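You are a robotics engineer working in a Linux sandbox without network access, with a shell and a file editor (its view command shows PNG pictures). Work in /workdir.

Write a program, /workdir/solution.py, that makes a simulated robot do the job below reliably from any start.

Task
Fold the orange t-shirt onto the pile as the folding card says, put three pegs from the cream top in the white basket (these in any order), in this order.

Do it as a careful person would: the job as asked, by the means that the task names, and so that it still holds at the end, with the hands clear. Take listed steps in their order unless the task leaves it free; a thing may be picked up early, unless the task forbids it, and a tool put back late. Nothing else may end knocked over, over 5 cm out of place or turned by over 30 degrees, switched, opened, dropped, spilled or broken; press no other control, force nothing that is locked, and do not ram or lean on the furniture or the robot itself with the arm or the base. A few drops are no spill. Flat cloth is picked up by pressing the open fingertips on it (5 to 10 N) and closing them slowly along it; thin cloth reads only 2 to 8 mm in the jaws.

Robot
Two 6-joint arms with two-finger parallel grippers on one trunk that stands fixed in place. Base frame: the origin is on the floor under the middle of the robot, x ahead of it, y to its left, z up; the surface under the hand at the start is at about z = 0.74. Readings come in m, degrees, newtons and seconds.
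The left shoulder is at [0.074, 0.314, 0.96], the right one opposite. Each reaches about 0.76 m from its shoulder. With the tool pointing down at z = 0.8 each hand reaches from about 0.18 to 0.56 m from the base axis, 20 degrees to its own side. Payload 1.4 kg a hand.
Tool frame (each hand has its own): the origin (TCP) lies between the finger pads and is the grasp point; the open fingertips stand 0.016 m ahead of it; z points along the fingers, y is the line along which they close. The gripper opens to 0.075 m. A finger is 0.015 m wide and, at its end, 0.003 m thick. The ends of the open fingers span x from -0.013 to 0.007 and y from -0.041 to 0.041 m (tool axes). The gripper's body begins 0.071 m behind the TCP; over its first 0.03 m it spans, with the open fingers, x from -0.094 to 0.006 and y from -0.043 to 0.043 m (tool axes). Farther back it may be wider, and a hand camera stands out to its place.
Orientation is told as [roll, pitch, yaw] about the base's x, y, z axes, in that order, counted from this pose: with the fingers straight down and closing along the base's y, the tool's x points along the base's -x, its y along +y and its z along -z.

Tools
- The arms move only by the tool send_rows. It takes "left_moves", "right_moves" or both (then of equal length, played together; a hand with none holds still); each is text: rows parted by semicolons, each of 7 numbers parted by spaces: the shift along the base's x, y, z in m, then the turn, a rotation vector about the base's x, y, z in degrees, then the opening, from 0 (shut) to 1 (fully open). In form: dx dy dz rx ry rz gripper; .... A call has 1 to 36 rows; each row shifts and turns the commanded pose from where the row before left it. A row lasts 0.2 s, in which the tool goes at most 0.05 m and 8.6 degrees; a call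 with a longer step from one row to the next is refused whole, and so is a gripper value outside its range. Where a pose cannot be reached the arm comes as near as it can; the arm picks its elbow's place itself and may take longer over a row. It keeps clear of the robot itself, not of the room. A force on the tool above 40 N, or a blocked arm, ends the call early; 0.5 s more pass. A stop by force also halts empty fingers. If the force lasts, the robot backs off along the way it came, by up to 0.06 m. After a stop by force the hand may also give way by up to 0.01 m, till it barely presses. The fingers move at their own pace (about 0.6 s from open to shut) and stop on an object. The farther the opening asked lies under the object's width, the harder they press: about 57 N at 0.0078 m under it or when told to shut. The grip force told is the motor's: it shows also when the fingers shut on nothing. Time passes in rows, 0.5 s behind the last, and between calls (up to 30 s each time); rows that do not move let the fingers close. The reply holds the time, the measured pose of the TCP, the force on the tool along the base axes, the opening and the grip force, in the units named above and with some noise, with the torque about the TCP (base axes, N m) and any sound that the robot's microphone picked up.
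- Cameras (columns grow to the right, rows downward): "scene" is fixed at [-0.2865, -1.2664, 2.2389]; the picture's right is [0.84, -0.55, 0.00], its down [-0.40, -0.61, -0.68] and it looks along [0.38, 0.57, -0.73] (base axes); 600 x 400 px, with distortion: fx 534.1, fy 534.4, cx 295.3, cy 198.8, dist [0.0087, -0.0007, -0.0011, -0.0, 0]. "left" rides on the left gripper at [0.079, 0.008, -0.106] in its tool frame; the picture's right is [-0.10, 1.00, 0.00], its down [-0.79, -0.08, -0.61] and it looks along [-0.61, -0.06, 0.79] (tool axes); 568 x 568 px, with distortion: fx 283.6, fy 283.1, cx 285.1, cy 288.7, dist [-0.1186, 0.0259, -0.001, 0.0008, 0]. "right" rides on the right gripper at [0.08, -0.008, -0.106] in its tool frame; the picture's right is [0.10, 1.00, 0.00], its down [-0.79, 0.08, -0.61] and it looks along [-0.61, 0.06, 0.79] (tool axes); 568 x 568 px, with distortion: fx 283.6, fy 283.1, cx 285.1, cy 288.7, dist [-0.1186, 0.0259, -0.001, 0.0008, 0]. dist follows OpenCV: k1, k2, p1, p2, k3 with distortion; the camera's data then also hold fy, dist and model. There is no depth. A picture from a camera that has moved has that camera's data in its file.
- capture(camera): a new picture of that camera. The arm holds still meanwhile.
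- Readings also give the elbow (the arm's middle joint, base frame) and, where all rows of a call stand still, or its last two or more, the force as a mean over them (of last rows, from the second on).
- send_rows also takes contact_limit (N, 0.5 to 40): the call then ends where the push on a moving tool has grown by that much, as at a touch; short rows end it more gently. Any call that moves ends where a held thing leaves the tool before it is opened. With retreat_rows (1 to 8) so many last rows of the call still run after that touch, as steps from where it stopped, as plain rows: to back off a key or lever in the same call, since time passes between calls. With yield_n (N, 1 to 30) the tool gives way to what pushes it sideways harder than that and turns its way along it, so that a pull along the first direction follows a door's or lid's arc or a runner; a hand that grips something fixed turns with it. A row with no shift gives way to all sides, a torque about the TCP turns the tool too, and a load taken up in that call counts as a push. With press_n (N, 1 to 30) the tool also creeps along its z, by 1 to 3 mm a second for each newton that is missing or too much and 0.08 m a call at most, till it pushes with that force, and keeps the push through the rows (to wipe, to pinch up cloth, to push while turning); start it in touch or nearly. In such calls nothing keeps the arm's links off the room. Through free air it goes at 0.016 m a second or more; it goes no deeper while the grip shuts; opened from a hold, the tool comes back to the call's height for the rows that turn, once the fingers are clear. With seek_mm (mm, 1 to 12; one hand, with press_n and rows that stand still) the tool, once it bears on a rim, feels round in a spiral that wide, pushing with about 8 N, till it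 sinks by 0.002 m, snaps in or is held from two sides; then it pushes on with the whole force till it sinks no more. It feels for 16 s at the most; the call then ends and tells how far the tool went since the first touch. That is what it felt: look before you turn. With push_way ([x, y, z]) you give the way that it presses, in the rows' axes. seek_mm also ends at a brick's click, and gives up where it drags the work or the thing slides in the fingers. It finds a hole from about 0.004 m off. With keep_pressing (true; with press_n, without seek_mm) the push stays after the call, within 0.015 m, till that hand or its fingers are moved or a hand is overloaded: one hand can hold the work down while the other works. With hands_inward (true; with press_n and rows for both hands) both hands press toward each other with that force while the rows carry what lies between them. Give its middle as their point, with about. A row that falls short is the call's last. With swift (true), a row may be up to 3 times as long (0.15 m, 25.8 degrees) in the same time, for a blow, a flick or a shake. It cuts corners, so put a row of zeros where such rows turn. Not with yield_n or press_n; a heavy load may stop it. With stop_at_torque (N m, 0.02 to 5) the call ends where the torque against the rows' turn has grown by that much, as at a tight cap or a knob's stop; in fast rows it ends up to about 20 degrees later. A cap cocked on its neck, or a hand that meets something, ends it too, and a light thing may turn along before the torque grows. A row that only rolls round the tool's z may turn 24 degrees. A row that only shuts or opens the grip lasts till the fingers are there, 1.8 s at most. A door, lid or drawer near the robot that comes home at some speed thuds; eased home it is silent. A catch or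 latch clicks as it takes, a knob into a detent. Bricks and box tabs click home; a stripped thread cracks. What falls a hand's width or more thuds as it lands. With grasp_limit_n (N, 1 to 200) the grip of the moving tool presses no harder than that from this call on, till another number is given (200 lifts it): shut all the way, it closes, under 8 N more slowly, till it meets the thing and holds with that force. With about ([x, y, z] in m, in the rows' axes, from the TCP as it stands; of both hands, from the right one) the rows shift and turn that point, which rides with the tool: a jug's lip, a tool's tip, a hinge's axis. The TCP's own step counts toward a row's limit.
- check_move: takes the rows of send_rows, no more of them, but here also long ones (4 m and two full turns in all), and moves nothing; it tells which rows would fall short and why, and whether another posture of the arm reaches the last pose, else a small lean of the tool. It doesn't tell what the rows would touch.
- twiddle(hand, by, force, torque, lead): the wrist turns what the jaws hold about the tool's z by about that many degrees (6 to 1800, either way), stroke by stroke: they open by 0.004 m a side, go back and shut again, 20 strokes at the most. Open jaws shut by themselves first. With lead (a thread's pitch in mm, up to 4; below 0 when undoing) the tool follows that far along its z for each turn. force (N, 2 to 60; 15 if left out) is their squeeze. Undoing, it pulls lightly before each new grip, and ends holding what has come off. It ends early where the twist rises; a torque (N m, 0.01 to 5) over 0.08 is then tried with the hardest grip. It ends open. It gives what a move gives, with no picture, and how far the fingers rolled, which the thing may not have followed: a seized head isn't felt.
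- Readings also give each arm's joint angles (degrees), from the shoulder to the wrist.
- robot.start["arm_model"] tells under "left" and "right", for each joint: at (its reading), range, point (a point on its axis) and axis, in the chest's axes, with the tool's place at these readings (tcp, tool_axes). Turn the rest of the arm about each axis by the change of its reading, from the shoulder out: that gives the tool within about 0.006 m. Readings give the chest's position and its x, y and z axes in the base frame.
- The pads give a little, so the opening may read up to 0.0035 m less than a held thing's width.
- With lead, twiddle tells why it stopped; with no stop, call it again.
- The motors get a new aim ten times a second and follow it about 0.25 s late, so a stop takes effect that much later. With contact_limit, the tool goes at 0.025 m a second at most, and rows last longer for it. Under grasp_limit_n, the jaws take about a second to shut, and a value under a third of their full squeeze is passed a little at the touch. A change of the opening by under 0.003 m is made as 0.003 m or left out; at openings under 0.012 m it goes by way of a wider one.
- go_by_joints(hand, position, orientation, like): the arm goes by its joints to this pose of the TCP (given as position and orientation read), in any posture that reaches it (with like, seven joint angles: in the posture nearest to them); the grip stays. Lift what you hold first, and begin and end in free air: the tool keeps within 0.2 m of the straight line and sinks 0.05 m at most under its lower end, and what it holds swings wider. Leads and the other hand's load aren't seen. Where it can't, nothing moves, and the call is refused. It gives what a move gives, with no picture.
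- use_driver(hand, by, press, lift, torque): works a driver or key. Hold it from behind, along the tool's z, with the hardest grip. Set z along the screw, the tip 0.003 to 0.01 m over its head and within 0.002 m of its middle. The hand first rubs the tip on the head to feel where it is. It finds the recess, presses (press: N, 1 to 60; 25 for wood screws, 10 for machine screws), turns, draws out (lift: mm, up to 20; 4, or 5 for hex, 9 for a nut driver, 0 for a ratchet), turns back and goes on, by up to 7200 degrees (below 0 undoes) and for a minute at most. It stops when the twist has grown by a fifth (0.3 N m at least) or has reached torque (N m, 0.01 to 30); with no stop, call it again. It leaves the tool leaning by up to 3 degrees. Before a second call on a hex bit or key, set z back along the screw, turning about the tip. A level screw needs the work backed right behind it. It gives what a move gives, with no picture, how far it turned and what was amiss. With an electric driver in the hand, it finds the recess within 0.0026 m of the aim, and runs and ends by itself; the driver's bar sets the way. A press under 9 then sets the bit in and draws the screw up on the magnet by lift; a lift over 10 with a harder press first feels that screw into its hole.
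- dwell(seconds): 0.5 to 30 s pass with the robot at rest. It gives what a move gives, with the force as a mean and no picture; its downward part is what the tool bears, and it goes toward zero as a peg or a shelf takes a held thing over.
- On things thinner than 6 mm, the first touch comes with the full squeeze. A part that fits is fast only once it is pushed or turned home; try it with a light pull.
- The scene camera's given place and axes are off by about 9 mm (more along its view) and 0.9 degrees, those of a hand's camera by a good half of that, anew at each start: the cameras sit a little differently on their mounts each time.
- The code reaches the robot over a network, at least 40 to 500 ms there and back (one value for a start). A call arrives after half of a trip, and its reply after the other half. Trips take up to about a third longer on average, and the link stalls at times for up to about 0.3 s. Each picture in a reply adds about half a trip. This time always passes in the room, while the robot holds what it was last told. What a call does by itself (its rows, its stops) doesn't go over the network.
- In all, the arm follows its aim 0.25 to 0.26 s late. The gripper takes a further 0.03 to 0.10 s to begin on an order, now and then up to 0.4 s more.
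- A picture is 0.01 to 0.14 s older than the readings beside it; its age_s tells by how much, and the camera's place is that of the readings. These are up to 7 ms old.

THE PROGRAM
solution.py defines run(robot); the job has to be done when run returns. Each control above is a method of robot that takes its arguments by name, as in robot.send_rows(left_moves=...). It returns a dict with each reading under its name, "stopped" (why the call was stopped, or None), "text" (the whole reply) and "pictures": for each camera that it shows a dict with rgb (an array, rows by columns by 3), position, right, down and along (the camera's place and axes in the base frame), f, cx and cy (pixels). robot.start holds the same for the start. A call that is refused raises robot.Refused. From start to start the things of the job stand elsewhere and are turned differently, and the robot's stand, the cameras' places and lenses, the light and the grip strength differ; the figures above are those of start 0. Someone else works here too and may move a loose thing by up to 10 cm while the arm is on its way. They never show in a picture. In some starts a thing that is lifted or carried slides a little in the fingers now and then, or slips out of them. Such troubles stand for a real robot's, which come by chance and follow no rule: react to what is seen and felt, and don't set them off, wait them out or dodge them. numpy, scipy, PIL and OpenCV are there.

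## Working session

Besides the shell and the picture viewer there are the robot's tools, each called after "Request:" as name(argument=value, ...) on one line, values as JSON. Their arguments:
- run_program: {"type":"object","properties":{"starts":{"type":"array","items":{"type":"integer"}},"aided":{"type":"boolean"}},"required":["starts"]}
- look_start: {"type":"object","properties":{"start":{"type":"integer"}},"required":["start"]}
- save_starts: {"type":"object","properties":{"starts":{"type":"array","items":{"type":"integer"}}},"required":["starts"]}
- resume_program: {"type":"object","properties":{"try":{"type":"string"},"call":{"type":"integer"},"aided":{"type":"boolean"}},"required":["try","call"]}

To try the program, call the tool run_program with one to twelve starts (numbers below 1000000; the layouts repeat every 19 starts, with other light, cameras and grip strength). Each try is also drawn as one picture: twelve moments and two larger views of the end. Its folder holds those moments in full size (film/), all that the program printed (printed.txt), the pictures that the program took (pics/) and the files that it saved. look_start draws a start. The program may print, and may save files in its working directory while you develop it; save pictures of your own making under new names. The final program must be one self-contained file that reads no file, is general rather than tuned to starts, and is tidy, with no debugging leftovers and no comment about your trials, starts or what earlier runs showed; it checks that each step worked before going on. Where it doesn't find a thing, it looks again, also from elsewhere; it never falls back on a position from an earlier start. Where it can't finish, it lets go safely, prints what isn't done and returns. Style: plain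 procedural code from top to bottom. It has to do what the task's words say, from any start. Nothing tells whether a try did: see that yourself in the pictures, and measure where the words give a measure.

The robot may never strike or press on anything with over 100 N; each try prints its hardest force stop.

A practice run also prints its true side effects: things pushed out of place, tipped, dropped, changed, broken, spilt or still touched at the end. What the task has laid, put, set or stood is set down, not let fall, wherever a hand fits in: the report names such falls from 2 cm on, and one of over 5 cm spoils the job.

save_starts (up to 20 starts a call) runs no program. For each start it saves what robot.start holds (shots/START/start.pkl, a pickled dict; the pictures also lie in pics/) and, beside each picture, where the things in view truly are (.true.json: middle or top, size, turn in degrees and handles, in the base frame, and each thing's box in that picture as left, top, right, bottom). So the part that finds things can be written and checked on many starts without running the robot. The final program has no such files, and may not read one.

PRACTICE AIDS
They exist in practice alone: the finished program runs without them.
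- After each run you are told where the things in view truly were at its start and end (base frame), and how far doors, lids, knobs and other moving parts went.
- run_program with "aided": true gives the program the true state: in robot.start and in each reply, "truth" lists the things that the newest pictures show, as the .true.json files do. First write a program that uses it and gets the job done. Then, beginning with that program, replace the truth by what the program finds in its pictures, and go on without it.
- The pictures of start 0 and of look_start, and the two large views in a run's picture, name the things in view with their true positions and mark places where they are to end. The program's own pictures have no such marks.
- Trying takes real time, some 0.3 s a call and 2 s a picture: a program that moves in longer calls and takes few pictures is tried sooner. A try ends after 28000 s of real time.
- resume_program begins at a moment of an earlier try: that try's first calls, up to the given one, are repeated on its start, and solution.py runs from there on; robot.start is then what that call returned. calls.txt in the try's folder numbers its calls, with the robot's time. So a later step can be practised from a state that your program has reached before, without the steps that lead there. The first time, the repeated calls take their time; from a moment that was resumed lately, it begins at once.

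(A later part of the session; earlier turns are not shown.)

```bash
cd /workdir && cat see.py xfer.py
```

```text
# ---------------------------------------------------------------- finding the basket and the pegs

def tint(view):
    """How much bluer each pixel is than the cream table top."""
    if "tint" not in view:
        r, g, b = np.moveaxis(np.log(smooth(view) + 4), -1, 0)
        blue = b - (r + g) / 2
        view["tint"] = blue - np.percentile(blue[bare_mask(view) > 0], 30)
    return view["tint"]


def white_votes(view):
    bare = cv2.erode(bare_mask(view), np.ones((7, 7), np.uint8))
    return np.clip((cv2.GaussianBlur(tint(view), (0, 0), 1.5) - 0.055) / 0.03, -1, 1) * bare - orange_mask(view)


def blue_things(view, z=TABLE):
    """Each blue thing that the picture shows on this level: its frame, its half length and half width."""
    blue = (tint(view) > 0.55) & (smooth(view)[..., 2] > 1.15 * smooth(view)[..., 1])
    _, labels, stats, _ = cv2.connectedComponentsWithStats(
        cv2.morphologyEx(blue.astype(np.uint8), cv2.MORPH_CLOSE, np.ones((5, 5), np.uint8)))
    things = []
    for label, (left, top, width, height, area) in enumerate(stats[1:], 1):
        if area < 40 or min(left, top) < 2 or left + width > labels.shape[1] - 2 or top + height > labels.shape[0] - 2:
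            continue
        points = on_level(view, sight_lines(view, np.argwhere(labels == label)[:, ::-1]), z + 0.007)[:, :2]
        frame = np.r_[points.mean(0), bearing(np.linalg.eigh(np.cov(points.T))[1][:, 1])]
        low, high = np.percentile(to_frame(frame, points), [0.5, 99.5], axis=0)
        if np.linalg.norm(at(frame, z) - view["place"]) < 0.7:
            things.append((np.r_[to_world(frame, (low + high) / 2), frame[2]], (high - low) / 2))
    return things


def find_pegs(views):
    """The pegs' frames, best seen first, and the other blue things."""
    things = [thing for view in views for thing in blue_things(view)]
    others = [(frame, half) for frame, half in things if 0.03 < half[1] and half[0] < 0.12]
    pegs = []
    for frame, half in sorted(things, key=lambda thing: abs(thing[1][0] - PEG[0]) + abs(thing[1][1] - PEG[1])):
        known = others + [(peg, PEG) for peg in pegs]
        if 0.018 < half[0] < 0.052 and half[1] < 0.022 and clearance(known, frame[None, :2]) > 0.01:
            pegs.append(frame)
    return pegs, others


def look_around(job, round_):
    """Pictures of the table to the left and to the right of the shirt's first place; other ones in each round."""
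    y = to_world(job["first"], MIDDLE)[1]
    sides = {"left": min(y + 0.5, 0.42), "right": y - 0.42}
    views = []
    for x, z, inward, yaw in (((0.29, 1.0, 0.04, 0.0), (0.44, 0.97, -0.04, 0.0)),
                              ((0.3, 1.0, 0.2, 0.0), (0.36, 0.98, -0.02, -0.45)))[round_ % 2]:
        travel(job, {hand: within_reach(job, hand, np.array([x, sides[hand] - SIDE[hand] * inward, z]),
                                        tool_axes(SIDE[hand] * yaw)) + (1.0,) for hand in HANDS})
        views += [look(job, hand) for hand in HANDS]
    keep(*views)
    return views


def find_basket(job, views):
    """The basket's frame and how well it is seen. The cards behind the pile are white too and are left out."""
    cards = to_world(np.r_[to_world(job["first"], MIDDLE), 0], [[-2, -0.1], [2, -0.1], [2, -2], [-2, -2]])
    return find_shape(views, white_votes, BASKET, range(0, 180, 5), BASKET_RIM, cards)


def find_things(job, shirt):
    """Finds the pile, the basket and the pegs."""
    views = []
    for round_ in range(2):
        views += look_around(job, round_)
        pile, pile_seen = find_shape(views, orange_votes, PILE, range(-45, 46, 5), TABLE + 0.025, to_world(shirt, OUTLINE))
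        job["pile"] = track(views, pile, PILE, heights=PILE_HEIGHTS)[0]
        job["basket"], basket_seen = find_basket(job, views)
        job["pegs"], job["others"] = find_pegs(views)
        say("THINGS", pile_seen, basket_seen, job["pile"], job["basket"], job["pegs"], len(job["others"]))
        if pile_seen > 0.55 and basket_seen > 0.65 and len(job["pegs"]) >= 3:
            break
    if pile_seen < 0.4:
        raise Trouble("the pile is not to be seen")


def things_on_table(job):
    return [(job["pile"], PILE[1]), (job["basket"], BASKET[1])] + [(peg, PEG) for peg in job["pegs"]] + job["others"]


# ---------------------------------------------------------------- onto the pile

def print_patches(view, packet, z):
    """The coloured patches of the print on a folded shirt, each as u and v in its frame and the number of its colour."""
    points = grid(packet, (-0.1, 0.05), (-0.13, 0.13), 0.0015)
    r, g, b = np.moveaxis(sample(view, smooth(view), points, z), -1, 0)
    kinds = (b > 0.55 * r) * (1 + (g > 0.8 * r) + (g > 1.2 * r))
    patches = []
    for kind in (1, 2, 3):
        mask = cv2.morphologyEx((kinds == kind).astype(np.uint8), cv2.MORPH_OPEN, np.ones((3, 3), np.uint8))
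        _, labels, stats, _ = cv2.connectedComponentsWithStats(mask)
        patches += [np.r_[to_frame(packet, points[labels == label]).mean(0), kind]
                    for label, (left, top, width, height, area) in enumerate(stats[1:], 1)
                    if 35 < area < 300 and min(left, top) > 0 and left + width < mask.shape[1] and top + height < mask.shape[0]]
    return np.array(patches).reshape(-1, 3)


def measure_packet(job, packet):
    """The folded shirt's frame, from its middle toward its collar, and the pictures that show it."""
    views = overview(job, packet[:2] - [0.02, 0])
    fitted = find_near(job, views, packet, PACKET, PACKET_HEIGHTS[1])
    fitted, agreeing = track(views, fitted, PACKET, np.array([True, False, True, True]), PACKET_HEIGHTS)
    say("PACKET", fitted, (fitted - packet) * 1000, agreeing)
    return fitted, views


def cheapest(places, cheap_cost, further_cost):
    """The place for which the two costs add up to least; the further one is reckoned only where it can matter."""
    best = (np.inf, None)
    for cost, place in sorted(((cheap_cost(place), place) for place in places), key=lambda pair: pair[0]):
        if cost >= best[0]:
            break
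        best = min(best, (cost + further_cost(place), place), key=lambda pair: pair[0])
    say("cheapest", best[0], best[1], cheap_cost(best[1]))
    return best[1]


def turning_place(job, packet):
    """A free place for the packet, turned round, so far to the left that the pile finds room within both hands' reach."""
    points, things = filled(PACKET), things_on_table(job)
    angle = np.clip(0.2, job["pile"][2] - 0.26, job["pile"][2] + 0.26)
    wanted = max(0.08, job["pile"][1] + 0.42)
    return cheapest([np.array([x, y, np.pi + angle]) for x in np.arange(0.36, 0.51, 0.01) for y in np.arange(-0.16, 0.17, 0.01)],
                    lambda place: 4 * abs(place[1] - wanted) + 1.5 * place[0],
                    lambda place: max(crowding(job, things, to_world(packet + share * (place - packet), points))
                                      for share in (0.3, 0.55, 0.7, 0.85, 1.0)))


def turn_packet(job, packet):
    """Slides the packet round, a quarter turn at a time, till its collar is toward the robot."""
    stage("packet")
    packet = measure_packet(job, packet)[0]
    mark(job, "half", shirt=packet)
    goal = turning_place(job, packet)
    for step in range(4):
        stage(f"round{step}")
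        then = (packet + goal) / 2 if goal[2] - packet[2] > 2.0 else goal
        holds = {}
        for hand in HANDS:
            spot = SIDE[hand] * heading((np.pi - packet[2] - then[2]) / 2)
            spot *= min(0.086, 0.068 / max(abs(spot[1]), 0.1))
            holds[hand] = (spot, steady_yaw(job, hand, spot, packet, then), 0.32)
        slide(job, holds, frames_between(packet, then, CENTRE), CLOTH + 0.005, clearance=0.055)
        packet, views = measure_packet(job, then)
        mark(job, f"round{step}", shirt=packet)
        if abs(packet[2] - goal[2]) < 0.25 and np.linalg.norm(packet[:2] - goal[:2]) < 0.035:
            return packet
    raise Trouble("the folded t-shirt does not turn round")


def look_at_pile(job, height=0.34):
    out = bearing(job["pile"][:2] - job["right"]["base"])
    return look_at(job, "right", job["pile"][:2], out + np.clip(job["pile"][2] - out, -0.35, 0.35), height)


def measure_pile(job, top, packet=None):
    """Looks at the pile again, and once more if it is not where it was thought to be; returns the picture."""
    for height in (0.34, 0.34, 0.4):
        view = look_at_pile(job, height)
        found, seen = find_shape([view], orange_votes, PILE, range(-45, 46, 5), TABLE + 0.025,
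                                 None if packet is None else to_world(packet, PACKET))
        pile, agreeing = track([view], found, PILE, heights=(PILE_HEIGHTS[0], top - 0.01))
        say("PILE", pile, (pile - job["pile"]) * 1000, agreeing, "error", (pile - true_pile(job)) * 1000, seen, "stack", true_stack())
        if seen > 0.4:
            moved, job["pile"] = np.linalg.norm(pile[:2] - job["pile"][:2]), pile
            if moved < 0.04:
                return view
    raise Trouble("the pile is not to be seen")


def next_push(pile, home):
    """The length and the swing of the first of the arcs that take the pile home, and how poorly these arcs serve.

    Pushed by its left side, the pile only goes straight away from the fingers, so it has to be steered.
    """
    distance, slant = np.linalg.norm(home[:2] - pile[:2]), wrap(bearing(home[:2] - pile[:2]) - pile[2] + np.pi / 2)
    count = int(distance / 0.14) + 1
    shares, most = (np.arange(count, 0, -1) - 0.5) / count, 1.9 * distance / count
    slope = np.vstack([shares * distance / 0.012, np.ones(count) / 0.12, np.eye(count) / 0.25])
    wanted = np.r_[slant * distance / 0.012, (home[2] - pile[2]) / 0.12, np.zeros(count)]
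    swings = np.clip(np.linalg.lstsq(slope, wanted, rcond=None)[0], -most, most)
    return distance / count * np.cos(slant - shares @ swings), swings[0], np.linalg.norm(slope @ swings - wanted)


def laying_place(job, packet):
    """A free place beside the packet where both hands reach over the pile, and from where it can be pushed back."""
    home, things, points = job["pile"], things_on_table(job)[1:], filled(PILE)

    def awkward(place):
        twist = place[2] - bearing(to_world(place, [-0.13, -0.15]) - job["right"]["base"])
        near = np.linalg.norm(to_world(place, [-0.14, -LANE]) - job["right"]["base"])
        far = np.linalg.norm(to_world(place, [0.12, LANE]) - job["left"]["base"])
        return (0.3 * np.linalg.norm(place[:2] - home[:2]) + 0.2 * abs(place[2] - home[2]) + 0.12 * next_push(place, home)[2] ** 2
                + 0.8 * max(twist - 0.4, 0.0) + 10 * max(0.228 - near, 0.0) + 6 * max(far - 0.6, 0.0) + 12 * max(far - 0.7, 0.0)
                + 3 * max(0.25 - to_world(place, PILE)[:, 0].min(), 0.0))

    def crowded(place):
        return (crowding(job, [(packet, PACKET[1] + 0.02)], to_world(place, points))
                + max(crowding(job, things, to_world(home + share * (place - home), points)) for share in (0.2, 0.4, 0.7, 1.0)))

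    place = cheapest([np.array([x, y, home[2] + swing]) for x in np.arange(0.35, 0.51, 0.015) for y in np.arange(-0.36, -0.05, 0.01)
                      for swing in np.arange(-0.075, 0.46, 0.075)], awkward, crowded)
    say("laying place", place, place - home, "left reach", round(np.linalg.norm(to_world(place, [0.12, LANE]) - job["left"]["base"]), 3), "plan", np.array(next_push(place, home)), "strain", round(strain(job, side_by_side(place, 0.11, PILE_TOP + 0.02)), 2))
    return place


def draw_pile(job, packet):
    """Slides the pile to where both hands reach over it."""
    goal = laying_place(job, packet)
    for _ in range(3):
        yaw = bearing(job["pile"][:2] - job["right"]["base"])
        travel(job, {"right": over(job, "right", job["pile"], tool_axes(yaw), 0.12) + (1.0,)})
        swing = (goal[2] - job["pile"][2] - 0.4 * (goal[1] - job["pile"][1])) / 0.6
        slide(job, {"right": (CENTRE, yaw, 0.0)}, frames_between(job["pile"], np.r_[goal[:2], job["pile"][2] + swing], CENTRE),
              PILE_TOP + 0.001, 0.07, 0.05, 8.0)
        job["pile"] = goal
        stage("drawn")
        view = measure_pile(job, PILE_TOP, packet)
        if np.linalg.norm(job["pile"][:2] - goal[:2]) < 0.03:
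            break
    views = [view] + overview(job, job["pile"][:2])
    say("BOTH", (track(views, job["pile"], PILE, heights=PILE_HEIGHTS)[0] - true_pile(job)) * 1000)
    job["pile"] = track(views, job["pile"], PILE, heights=PILE_HEIGHTS)[0]
    mark(job, "drawn", pile=job["pile"])


def take_packet(job, packet):
    """Pinches the packet by the corners of its open end, which is toward the robot; returns what pinch_end does."""
    stage("end")
    for least in (0.005, 0.0041):
        packet, views = measure_packet(job, packet)
        mark(job, "end", shirt=packet)
        held = pinch_end(job, views, shifted(packet, 0.1) - [0, 0, np.pi], dict(OPEN_END, **VAR["open end"]), least)
        if held is not None:
            return held
    raise Trouble("the fingers do not get hold of the folded t-shirt")


def hanging_skew(job):
    """How askew the hanging packet would come to lie: the edge that swings toward a camera seems to hang lower."""
    left, right = (true_pose(job, hand)[0] for hand in HANDS)
    frame, lengths = np.r_[(left + right)[:2] / 2, bearing(left - right) - np.pi / 2], []
    u, below = np.meshgrid(np.arange(-0.06, 0.08, 0.002), np.arange(0.05, 0.26, 0.002))
    for hand in HANDS:
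        view = look(job, hand)
        keep(view, tag="hanging")
        points = to_world(frame, np.dstack([u, np.full(u.shape, SIDE[hand] * HALF_WIDTH)]))
        lengths.append(below[sample(view, orange_mask(view), points, (left[2] + right[2]) / 2 - below).any(1).argmin(), 0])
    say("lengths", lengths)
    return np.clip(-0.03 - 1.6 * (lengths[0] - lengths[1]), -0.12, 0.04) if min(lengths) > 0.09 else -0.03


def turn_over(job, packet):
    """Lifts the packet by its open end and lays it on the pile, fold first, so that its print comes up."""
    first, aside, v, more = take_packet(job, packet)
    high, top, taut = PILE_TOP + 0.205, PILE_TOP + VAR["top"], v + 0.003
    carry_end(job, [(shifted(first, 0.3 * z), CLOTH + z, min(v + 0.03 * z, taut)) for z in np.linspace(0.016, high - CLOTH, 11)])
    say("hanging", [job["reply"][hand + "_width"] for hand in HANDS], [job["reply"][hand + "_gripper_force"] for hand in HANDS], more)
    pile = job["pile"] - [0, 0, hanging_skew(job)]
    aside += 0.005
    near, far = shifted(pile, -PILE[1, 0] - VAR["behind"], aside), shifted(pile, VAR["landing"] - 0.3 * sum(more.values()), aside)
    carry_end(job, [(step, high, taut) for step in frames_between(shifted(first, 0.3 * (high - CLOTH)), near, CENTRE)[1:]]
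              + [(near, z, taut) for z in np.linspace(high, top, 4)])
    say("over", *miss(job, HANDS))
    carry_end(job, arch(near, far, top, PILE_TOP + VAR["rest"], taut, 1.8))
    say("landed", *miss(job, HANDS), true_on_pile())
    let_go(job, {hand: (VAR["stroke"] + 18 * more[hand]) * heading(far[2] + SIDE[hand] * VAR["flip fan"]) for hand in HANDS}, 0.33)


def pat(job, hand, frame, spots, floor):
    """Presses the cloth down with the open fingertips at these spots of the frame."""
    legs = []
    for spot in spots:
        tip, axes = within_reach(job, hand, at(to_world(frame, spot), floor), tool_axes(frame[2]))
        above = within_reach(job, hand, tip + 0.055 * UP, axes) + (0.7,)
        legs += [(FAST, {hand: above}), (0.02, {hand: (tip, axes, 0.7)}), (FAST, {}), (FAST, {hand: above})]
    move(job, *legs)


def push_pile(job, length, swing):
    """Pushes the pile along this arc with the open fingertips low against its left side.

    Where the arm stretches out, its joints' friction holds the hand up, so the hand is aimed lower there.
    """
    hand, pile = "right", job["pile"]
    frames = [np.r_[pile[:2] + share * length * heading(pile[2] - np.pi / 2 + share * swing / 2), pile[2] + share * swing]
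              for share in np.linspace(0, 1, int(length / 0.02) + 3)]
    spot = np.array([np.clip(-0.022 * swing / length, -0.036, 0.04), PILE[1, 1] + 0.004])
    stretching = [unit(to_world(frame, spot) - job[hand]["base"]) @ heading(frame[2] - np.pi / 2) for frame in frames]
    lows = np.interp(stretching, [0.1, 0.3], [0.012, 0.005])
    stations = ([(pile, 0.03, 0.1)] + [(pile, 0.03 * share, lows[0] + share * (0.014 - lows[0])) for share in (1, 0.67, 0.33)]
                + [(frame, 0.0, low) for frame, low in zip(frames, lows)] + [(frames[-1], 0.025, 0.018), (frames[-1], 0.03, 0.1)])
    ways = [[(at(to_world(frame, spot + [0, off]), TABLE + z), tool_axes(frame[2] + yaw, lean)) for frame, off, z in stations]
            for yaw, lean in ((np.pi / 2, -0.3), (-np.pi / 2, 0.66))]
    poses = min(ways, key=lambda poses: max(strain(job, {hand: pose}) for pose in (poses[1], poses[-3])))
    say("push", np.array([length, swing]), [[round(float(strain(job, {hand: pose})), 2) for pose in (poses[1], poses[-3])] for poses in ways], np.array(stretching)[[0, -1]])
    poses = [within_reach(job, hand, *pose) + (1.0,) for pose in poses]
    travel(job, {hand: poses[0]})
    move(job, (0.025, {hand: poses[1]}))
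    trim(job, [hand], np.array([1, 1, 0.3]))
    for part in [[2, 3, 4]] + np.array_split(np.arange(5, len(poses) - 2), 2):
        carry(job, {hand: [poses[i] for i in part]})
        say("pushed", *miss(job, [hand]), job["reply"][hand + "_force"][2], round(1000 * (true_pose(job, hand)[0][2] - TABLE)))
        job[hand]["trim"] += np.clip(0.6 * (TABLE + 0.009 - true_pose(job, hand)[0][2]), -0.005, 0.003) * UP
    move(job, (0.02, {hand: poses[-2]}), (FAST, {hand: poses[-1]}))
    job["pile"] = frames[-1]


def push_home(job, home):
    """Pushes the pile back to where it stood, a stretch at a time; tells whether it is there."""
    stage("home")
    known = job["pile"]
    measure_pile(job, PILE_TOP + 0.022)
    skew = np.array([0, 0, np.clip(job["pile"][2] - known[2], -0.15, 0.15)])
    for _ in range(7):
        job["pile"] = job["pile"] - skew
        length, swing, _ = next_push(job["pile"], home)
        if length < 0.02:
            break
        push_pile(job, length + 0.005, swing)
        measure_pile(job, PILE_TOP + 0.022)
    say("HOME", (job["pile"] - home) * 1000, "true", (true_pile(job) - job["true home"]) * 1000, true_on_pile())
    mark(job, "home", pile=job["pile"])
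    return np.linalg.norm(job["pile"][:2] - home[:2]) < 0.045 and abs(job["pile"][2] - home[2]) < 0.45


def check_laid(job):
    """Makes sure that the shirt lies on the pile with its print up, and says so if it does not lie square."""
    view = look_at_pile(job)
    points = grid(job["pile"], (-0.18, 0.18), (-0.16, 0.16), 0.004)
    uv = to_frame(job["pile"], points[sample(view, orange_mask(view), points, PILE_TOP) > 0])
    outside = (np.abs(uv) > PILE[1] + 0.02).any(1).sum()
    patches = print_patches(view, job["pile"], PILE_TOP + 0.018)
    mark(job, "patted", pile=job["pile"])
    say("SQUARE", len(patches), outside, "true", true_on_pile(), "pile", (true_pile(job) - job["pile"]) * 1000)
    if len(patches) < 3:
        raise Trouble("the t-shirt does not lie on the pile with its print up")
    if outside > 20:
        print("Not done well: a part of the t-shirt sticks out from the pile.")


def free_hands(job):
    for hand in HANDS:
        put_down(job, hand, TABLE)


def lay_on_pile(job, packet):
    """Draws the pile near, turns the packet over onto it, pats it flat and pushes the pile back."""
    stage("pile")
    measure_pile(job, PILE_TOP, packet)
    home = job["pile"]
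    job["true home"] = true_pile(job)  # dev
    try:
        draw_pile(job, packet)
        turn_over(job, packet)
        park(job, ["left"])
        stage("done")  # dev
        look_at_pile(job)  # dev
        mark(job, "done", pile=job["pile"])
        say("DONE", true_on_pile())
        pat(job, "right", job["pile"], [[0, -0.05], [0, 0], [0, 0.05], [-0.075, 0.045], [-0.075, -0.045], [0.07, -0.045], [0.07, 0.045]],
            PILE_TOP + 0.002)
        stage("patted")
        check_laid(job)
    except Trouble:
        free_hands(job)
        park(job, ["left"])
        raise
    finally:
        if not push_home(job, home):
            print("Not done: the pile is not back in its place.")
```

```bash
cd /workdir && cat cloth.py
```

```text
# ---------------------------------------------------------------- handling cloth

def level_pinch(job, hand, xy, yaw, end):
    """Tool axes that close along a level line across yaw, leaning about that line as little as the reach allows.

    The wrist has to keep this yaw as far as the place end. Returns the lean and the axes, or None.
    """
    out, out_at_end = bearing(xy - job[hand]["base"]), bearing(end - job[hand]["base"])
    ways = [way for way in sorted((yaw, yaw + np.pi), key=lambda angle: abs(wrap(angle - out)))
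            if abs(wrap(way - out_at_end)) < 1.85]
    for lean in np.arange(0, 0.73, 0.04):
        for way in ways:
            axes = tool_axes(way, lean * np.sign(np.cos(way - out)))
            if reaches(job, hand, at(xy, CLOTH), axes, 0.07) and reaches(job, hand, at(xy, CLOTH + 0.04), axes):
                return lean, axes
    return None


def lift_off(job, hands, height=0.04, grip=None):
    move(job, (0.03, {hand: within_reach(job, hand, job[hand]["goal"][0] + height * UP, job[hand]["goal"][1]) + (grip,)
                      for hand in hands}))


def rolled(axes, inward, roll):
    """The tool's axes with the outer finger lowered, so that it reaches the table beside the cloth."""
    return turn(roll * np.cross(at(inward, 0), UP)) @ axes


def lowest_corner(axes, opening=0.0):
    """How far the lowest corner of the fingertips lies under their middle."""
    return max(0.011 * axes[2, 0], -0.007 * axes[2, 0]) + abs(axes[2, 1]) * opening / 2


def touch_down(job, places, force, floor=CLOTH, clearance=0.04):
    """Presses the fingertips down; places gives each hand (middle between the fingers, axes, opening in m)."""
    tips = {hand: at(xy, floor + lowest_corner(axes)) for hand, (xy, axes, _) in places.items()}
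    move(job, (FAST, {hand: within_reach(job, hand, tips[hand] + clearance * UP, axes) + (opening / FULL_OPEN,)
                      for hand, (_, axes, opening) in places.items()}),
         (0.018, {hand: (tips[hand] + 0.018 * UP, axes, None) for hand, (_, axes, _) in places.items()}))
    say("above", *miss(job, places))
    trim(job, places)
    play(job, {hand: [(tips[hand] + z * UP, axes, opening / FULL_OPEN, share * force)
                      for z, share in ((0.011, 0), (0.005, 0), (0, 0.15), (0, 0.55), (0, 1))]
               for hand, (_, axes, opening) in places.items()})
    say("down", *miss(job, places))


def shut(job, hands, force):
    job["reply"] = job["robot"].send_rows(**{hand + "_moves": "0 0 0 0 0 0 0" for hand in hands}, grasp_limit_n=force)
    for hand in hands:
        job[hand]["grip"] = 0.0
    if job["reply"]["stopped"]:
        note_stop(job)


def holding(job, hands, least=0.0008):
    return all(job["reply"][hand + "_width"] > least for hand in hands)


def shut_on_cloth(job, hands):
    """Shuts the fingers slowly, and once more with all their force where the cloth has given way between them."""
    shut(job, hands, 50)
    slack = [hand for hand in hands if holding(job, [hand]) and job["reply"][hand + "_gripper_force"] < 25]
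    if slack:
        say("slack", [(job["reply"][hand + "_width"], job["reply"][hand + "_gripper_force"]) for hand in slack])
        wider = {hand: (job["reply"][hand + "_width"] + 0.004) / FULL_OPEN for hand in slack}
        job["robot"].send_rows(**{hand + "_moves": row_text([[0] * 6 + [wider[hand]]]) for hand in slack})
        shut(job, slack, 200)


def draw_together(job, openings, inward, roll):
    """Closes the fingers part of the way, rolling the hands on so that the outer fingers stay down beside the cloth."""
    count = int((min(openings.values()) - 0.021) / 0.0034)
    paths = {hand: [(job[hand]["goal"][0], rolled(job[hand]["goal"][1], inward, roll * min(opening / gap - 1, 1.0)),
                     gap / FULL_OPEN, PINCH_FORCE) for gap in np.linspace(opening, 0.021, count + 1)[1:]]
             for hand, opening in openings.items()}
    if not play(job, paths):
        play(job, {hand: path[-1:] for hand, path in paths.items()})
    say("together", *miss(job, openings))


def pinch(job, least, grasp, floor=CLOTH, clearance=0.04, rolling=None):
    """Pinches up cloth till the jaws read as wide as least asks of each hand; returns the places pressed, or None.

    grasp(hand, deeper) gives a place to press, so much deeper in the cloth than the first one. A closing hand slides
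    toward the finger that bears the load, so the other finger is set lower for the next attempt. rolling is the way
    into the cloth and the roll for draw_together.
    """
    places, empty = {}, list(least)
    tilts, deeper = {hand: np.zeros(3) for hand in least}, dict.fromkeys(least, 0.0)
    for attempt in range(4):
        for hand in empty:
            xy, axes, opening = grasp(hand, deeper[hand])
            places[hand] = (xy, turn(tilts[hand]) @ axes, opening)
        touch_down(job, {hand: places[hand] for hand in empty}, PINCH_FORCE, floor, clearance)
        before = {hand: true_pose(job, hand)[0] for hand in empty}
        if rolling:
            draw_together(job, {hand: places[hand][2] for hand in empty}, *rolling)
        shut_on_cloth(job, empty)
        say("pinched", [job["reply"][hand + "_width"] for hand in empty], [job["reply"][hand + "_gripper_force"] for hand in empty], *miss(job, empty))
        empty = [hand for hand in empty if not holding(job, [hand], max(THINNEST, least[hand] - 0.0003 * attempt))]
        if not empty:
            return places
        for hand in empty:
            line = places[hand][1][:, 1]
            tilts[hand] += np.clip(5 * (true_pose(job, hand)[0] - before[hand]) @ line, -0.06, 0.06) * np.cross(line, UP)
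            deeper[hand] += 0.004 if holding(job, [hand], THINNEST) else 0.012
        leaving = empty if attempt < 3 else list(least)
        play(job, {hand: [job[hand]["goal"] + (share * places[hand][2] / FULL_OPEN, 2.0) for share in (0.4, 0.8, 1.2)]
                   for hand in leaving})
        lift_off(job, leaving, clearance)
    return None


def let_go(job, onward, opening=0.3):
    """Opens the fingers a little and strokes the cloth that they held out flat, each hand along its way in onward."""
    here = {hand: job[hand]["goal"] for hand in onward}
    steps = ((0.001, 0.001), (0.003, 0.001), (0.005, 0.0), (0.015, 0.0), (0.028, 0.001), (0.04, 0.005), (0.048, 0.018),
             (0.048, 0.045))
    carry(job, {hand: [within_reach(job, hand, here[hand][0] + at(d * onward[hand], z), here[hand][1], 0.4) + (opening,)
                       for d, z in steps] for hand in onward})


def feel_down(job, hand, tip, axes, grip, beyond=0.012):
    """Lowers the hand to this pose, or so much beyond it, and stops where it meets something."""
    move(job, (0.025, {hand: (tip + 0.026 * UP, axes, grip)}))
    trim(job, [hand])
    play(job, {hand: [(tip + 0.02 * UP, axes, grip)]})
    for _ in range(3):
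        heights = np.arange(min(true_pose(job, hand)[0][2], tip[2] + 0.02) - 0.003, tip[2] - beyond, -0.003)
        whole = len(heights) == 0 or play(job, {hand: [(at(tip, z), axes, grip) for z in heights]}, contact_limit=6)
        say("felt", whole, (true_pose(job, hand)[0] - tip) * 1000)
        if whole or true_pose(job, hand)[0][2] < tip[2] + 0.011:
            break


def put_down(job, hand, floor):
    """Lowers what the hand may still hold toward this level, opens the fingers and rises."""
    tip, axes = job[hand]["goal"]
    if job[hand]["grip"] == 0 and holding(job, [hand]):
        heights = np.arange(tip[2] - 0.005, floor, -0.005)
        play(job, {hand: [within_reach(job, hand, at(tip, z), axes) + (0.0,) for z in np.r_[tip[2], heights]]}, contact_limit=8)
    play(job, {hand: [job[hand]["goal"] + (0.5,)] * 3})
    lift_off(job, [hand], max(0.0, TABLE + 0.12 - job[hand]["goal"][0][2]))


def shifted(frame, u, v=0.0):
    return np.r_[to_world(frame, [u, v]), frame[2]]


def frame_at(middle, angle, own_middle=MIDDLE):
    return np.r_[middle - own_middle[0] * heading(angle), angle]


def frames_between(first, last, own_middle=MIDDLE, lead=lambda share: share):
    """Frames that take the cloth's middle from one to the other while it turns evenly."""
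    swing = wrap(last[2] - first[2])
    a, b = to_world(first, own_middle), to_world(last, own_middle)
    count = int(np.linalg.norm(b - a) / 0.02 + abs(swing) / 0.12) + 2
    return [frame_at(a + lead(share) * (b - a), first[2] + share * swing, own_middle) for share in np.linspace(0, 1, count)]


def slide(job, holds, frames, floor=CLOTH + 0.001, opening=0.008, clearance=0.04, force=SLIDE_FORCE):
    """Presses on the cloth and slides it through the frames; holds gives each hand its spot, first yaw and lean."""
    def place(hand, frame, spot):
        _, yaw, lean = holds[hand]
        axes = turn([-SIDE[hand] * lean, 0, 0]) @ tool_axes(yaw + frame[2] - frames[0][2])
        return within_reach(job, hand, at(to_world(frame, spot), floor), axes, 0.8)

    first = {hand: place(hand, frames[0], holds[hand][0]) for hand in holds}
    touch_down(job, {hand: (tip[:2], axes, opening) for hand, (tip, axes) in first.items()}, force, floor, clearance)
    paths = {hand: [place(hand, frame, to_frame(frames[0], first[hand][0])) + (opening / FULL_OPEN, force)
                    for frame in frames[1:]] for hand in holds}
    carry(job, paths)
    say("slid", *miss(job, holds))
    if max(np.linalg.norm(shortfall(job, hand)[:2]) for hand in holds) > 0.006:
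        trim(job, holds, np.array([1, 1, 0]))
        play(job, {hand: path[-1:] for hand, path in paths.items()})
        say("slid", *miss(job, holds))
    for hand in holds:
        job[hand]["goal"] = true_pose(job, hand)
    lift_off(job, holds, clearance)


# ---------------------------------------------------------------- measuring cloth

def track(views, frame, outline, sides=None, heights=(CLOTH, CLOTH)):
    """Fits the frame so that the views show these sides of the outline; also returns how many edge points agree."""
    seen = []
    for view in views:
        points, normals = edges_on_table(view, *heights)
        rays = points - view["place"]
        seen.append((points, normals, rays, (rays ** 2).sum(1) / -rays[:, 2] / view["f"]))
    prior = np.r_[0.04, 0.04, 0.15, [0.004] * 3 * len(views)] ** -2.0
    x = np.zeros(len(prior))
    for near in (0.04, 0.03, 0.02, 0.02, 0.012, 0.008, 0.005, 0.003, 0.002):
        normal, pull, agreeing = np.diag(prior), -x * prior, 0
        for k, (points, normals, rays, pixel) in enumerate(seen):
            error, facing, gap = match_outline(frame + x[:3], outline, points, normals, sides)
            lever = points[:, :2] - frame[:2] - x[:2]
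            slope = np.zeros((len(points), len(x)))
            slope[:, :3] = -np.c_[facing, lever[:, 0] * facing[:, 1] - lever[:, 1] * facing[:, 0]]
            slope[:, 3 + 3 * k:6 + 3 * k] = np.cross(rays, np.c_[facing, -(facing * rays[:, :2]).sum(1) / rays[:, 2]])
            error = error + slope[:, 3:] @ x[3:]
            weight = 1 / (1 + (gap / (near + 2 * pixel)) ** 2) ** 2 / (4 * pixel + 1.5 * near) ** 2
            normal += slope.T @ (slope * weight[:, None])
            pull -= slope.T @ (error * weight)
            agreeing += int((gap < near + 2 * pixel).sum())
        x += np.linalg.solve(normal, pull)
    return frame + x[:3], agreeing


def find_near(job, views, frame, outline, z):
    """The frame, turned by no more than 45 degrees from this one, where the views show this outline off the pile."""
    angles = np.degrees(frame[2]) + np.arange(-45, 46, 5)
    found, seen = find_shape(views, orange_votes, outline, angles, z, to_world(job["pile"], PILE))
    say("near", seen, (found - frame) * 1000)
    if seen < 0.4:
        raise Trouble("the t-shirt does not lie as it should")
    return found


def overview(job, xy):
    """Pictures of this place from both hands."""
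    views = visit(job, {hand: ([max(xy[0] - 0.03, 0.26), xy[1] + SIDE[hand] * 0.13, 0.96], 0.0, 0.04) for hand in HANDS})
    keep(*views)
    return views


def look_at(job, hand, xy, yaw=None, height=0.34):
    """A picture that shows this place clear of the fingers, from about so high over the table."""
    yaw = bearing(xy - job[hand]["base"]) if yaw is None else yaw
    for lean in np.arange(0, 1.2, 0.04):
        high = height * min(1.0, 1.25 - 0.8 * lean)
        axes = tool_axes(yaw, lean)
        tip = at(xy - high * np.tan(min(lean + 0.22, 1.0)) * heading(yaw), TABLE + high) + axes @ [-0.08, 0, 0.106 + TIP]
        if reaches(job, hand, tip, axes, 0.08):
            break
    tip, axes = within_reach(job, hand, at(tip, max(tip[2], TABLE + 0.1)), axes)
    travel(job, {hand: (tip, axes, 1.0)})
    view = look(job, hand)
    keep(view)
    return view


def clip_outline(outline, side, limit):
    """The outline with what lies beyond v = side * limit folded away."""
    points = []
    for a, b in zip(outline, np.roll(outline, -1, 0)):
        da, db = side * a[1] - limit, side * b[1] - limit
        if da <= 0:
            points.append(a)
        if da * db < 0:
            points.append(a + (b - a) * da / (da - db))
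    return np.array(points)


def sides_within(outline, side, limit):
    return np.minimum(side * outline[:, 1], side * np.roll(outline, -1, 0)[:, 1]) < limit - 1e-6


def edges_facing(views, frame, angle, heights, least):
    """The cloth's edge points, as u and v in the frame, that face the way of this angle in it."""
    seen = [edges_on_table(view, *heights) for view in views]
    return np.vstack([to_frame(frame, points[normals @ heading(frame[2] + angle) > least]) for points, normals in seen])


def fold_line(views, frame, side, along=(0.02, 0.4), heights=STRIP_HEIGHTS):
    """How far from the frame's middle line the folded edge on this side lies, as a function of u."""
    uv = edges_facing(views, frame, side * np.pi / 2, heights, 0.85) * [1, side]
    u, v = uv[(uv[:, 0] > along[0]) & (uv[:, 0] < along[1]) & (np.abs(uv[:, 1] - HALF_WIDTH) < 0.045)].T
    say("  line", side, along, len(u))
    if len(u) < 8:
        return np.poly1d([HALF_WIDTH])
    line = np.array([0.0, np.median(v)])
    if np.ptp(u) > 0.5 * np.ptp(along):
        for near in (0.03, 0.015, 0.008, 0.005):
            line = np.polyfit(u, v, 1, w=1 / (1 + ((v - np.polyval(line, u)) / near) ** 2))
    return np.poly1d(line)


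def centred(views, frame, along, heights=STRIP_HEIGHTS):
    """The frame moved onto the line midway between the folded edges along this stretch, and the width there."""
    left, right = (fold_line(views, frame, side, along, heights) for side in (1, -1))
    middle = (left - right) / 2
    say("WIDTH", (left + right)(along), middle(along))
    return np.r_[to_world(frame, [0, middle(0)]), frame[2] + np.arctan(middle(1) - middle(0))], (left + right)(np.mean(along))


def filled(outline):
    """Points all over a shape, no more than about 3 cm apart."""
    rim = np.vstack([np.linspace(a, b, int(np.linalg.norm(b - a) / 0.03) + 2)[:-1]
                     for a, b in zip(outline, np.roll(outline, -1, 0))])
    middle = rim.mean(0)
    return np.vstack([middle + share * (rim - middle) for share in (1.0, 0.8, 0.55, 0.3)])


def clearance(things, points):
    """The least distance from these points to the things, each a frame with its half length and half width."""
    gaps = [np.abs(to_frame(frame, points)) - half for frame, half in things]
    return min([np.min(np.linalg.norm(np.maximum(gap, 0), axis=1) + np.minimum(gap.max(1), 0)) for gap in gaps] + [1.0])


def crowding(job, things, points):
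    """0 where these points lie on the table and well off the things, and growing quickly where they do not."""
    return 30 * (max(0.0, 0.02 - clearance(things, points)) + max(0.0, job["edge"] + 0.005 - points[:, 0].min()))


def strain(job, poses):
    """How far the hands have to lean and fall short for these poses."""
    worst = 0.0
    for hand, (tip, axes) in poses.items():
        place, leaned = within_reach(job, hand, tip, axes, 0.7)
        if inverse(job[hand], place, leaned)[1] < 0.07:
            return np.inf
        worst = max(worst, np.linalg.norm(turn_vector(leaned @ axes.T)) + 40 * np.linalg.norm(place - tip))
    return worst
```

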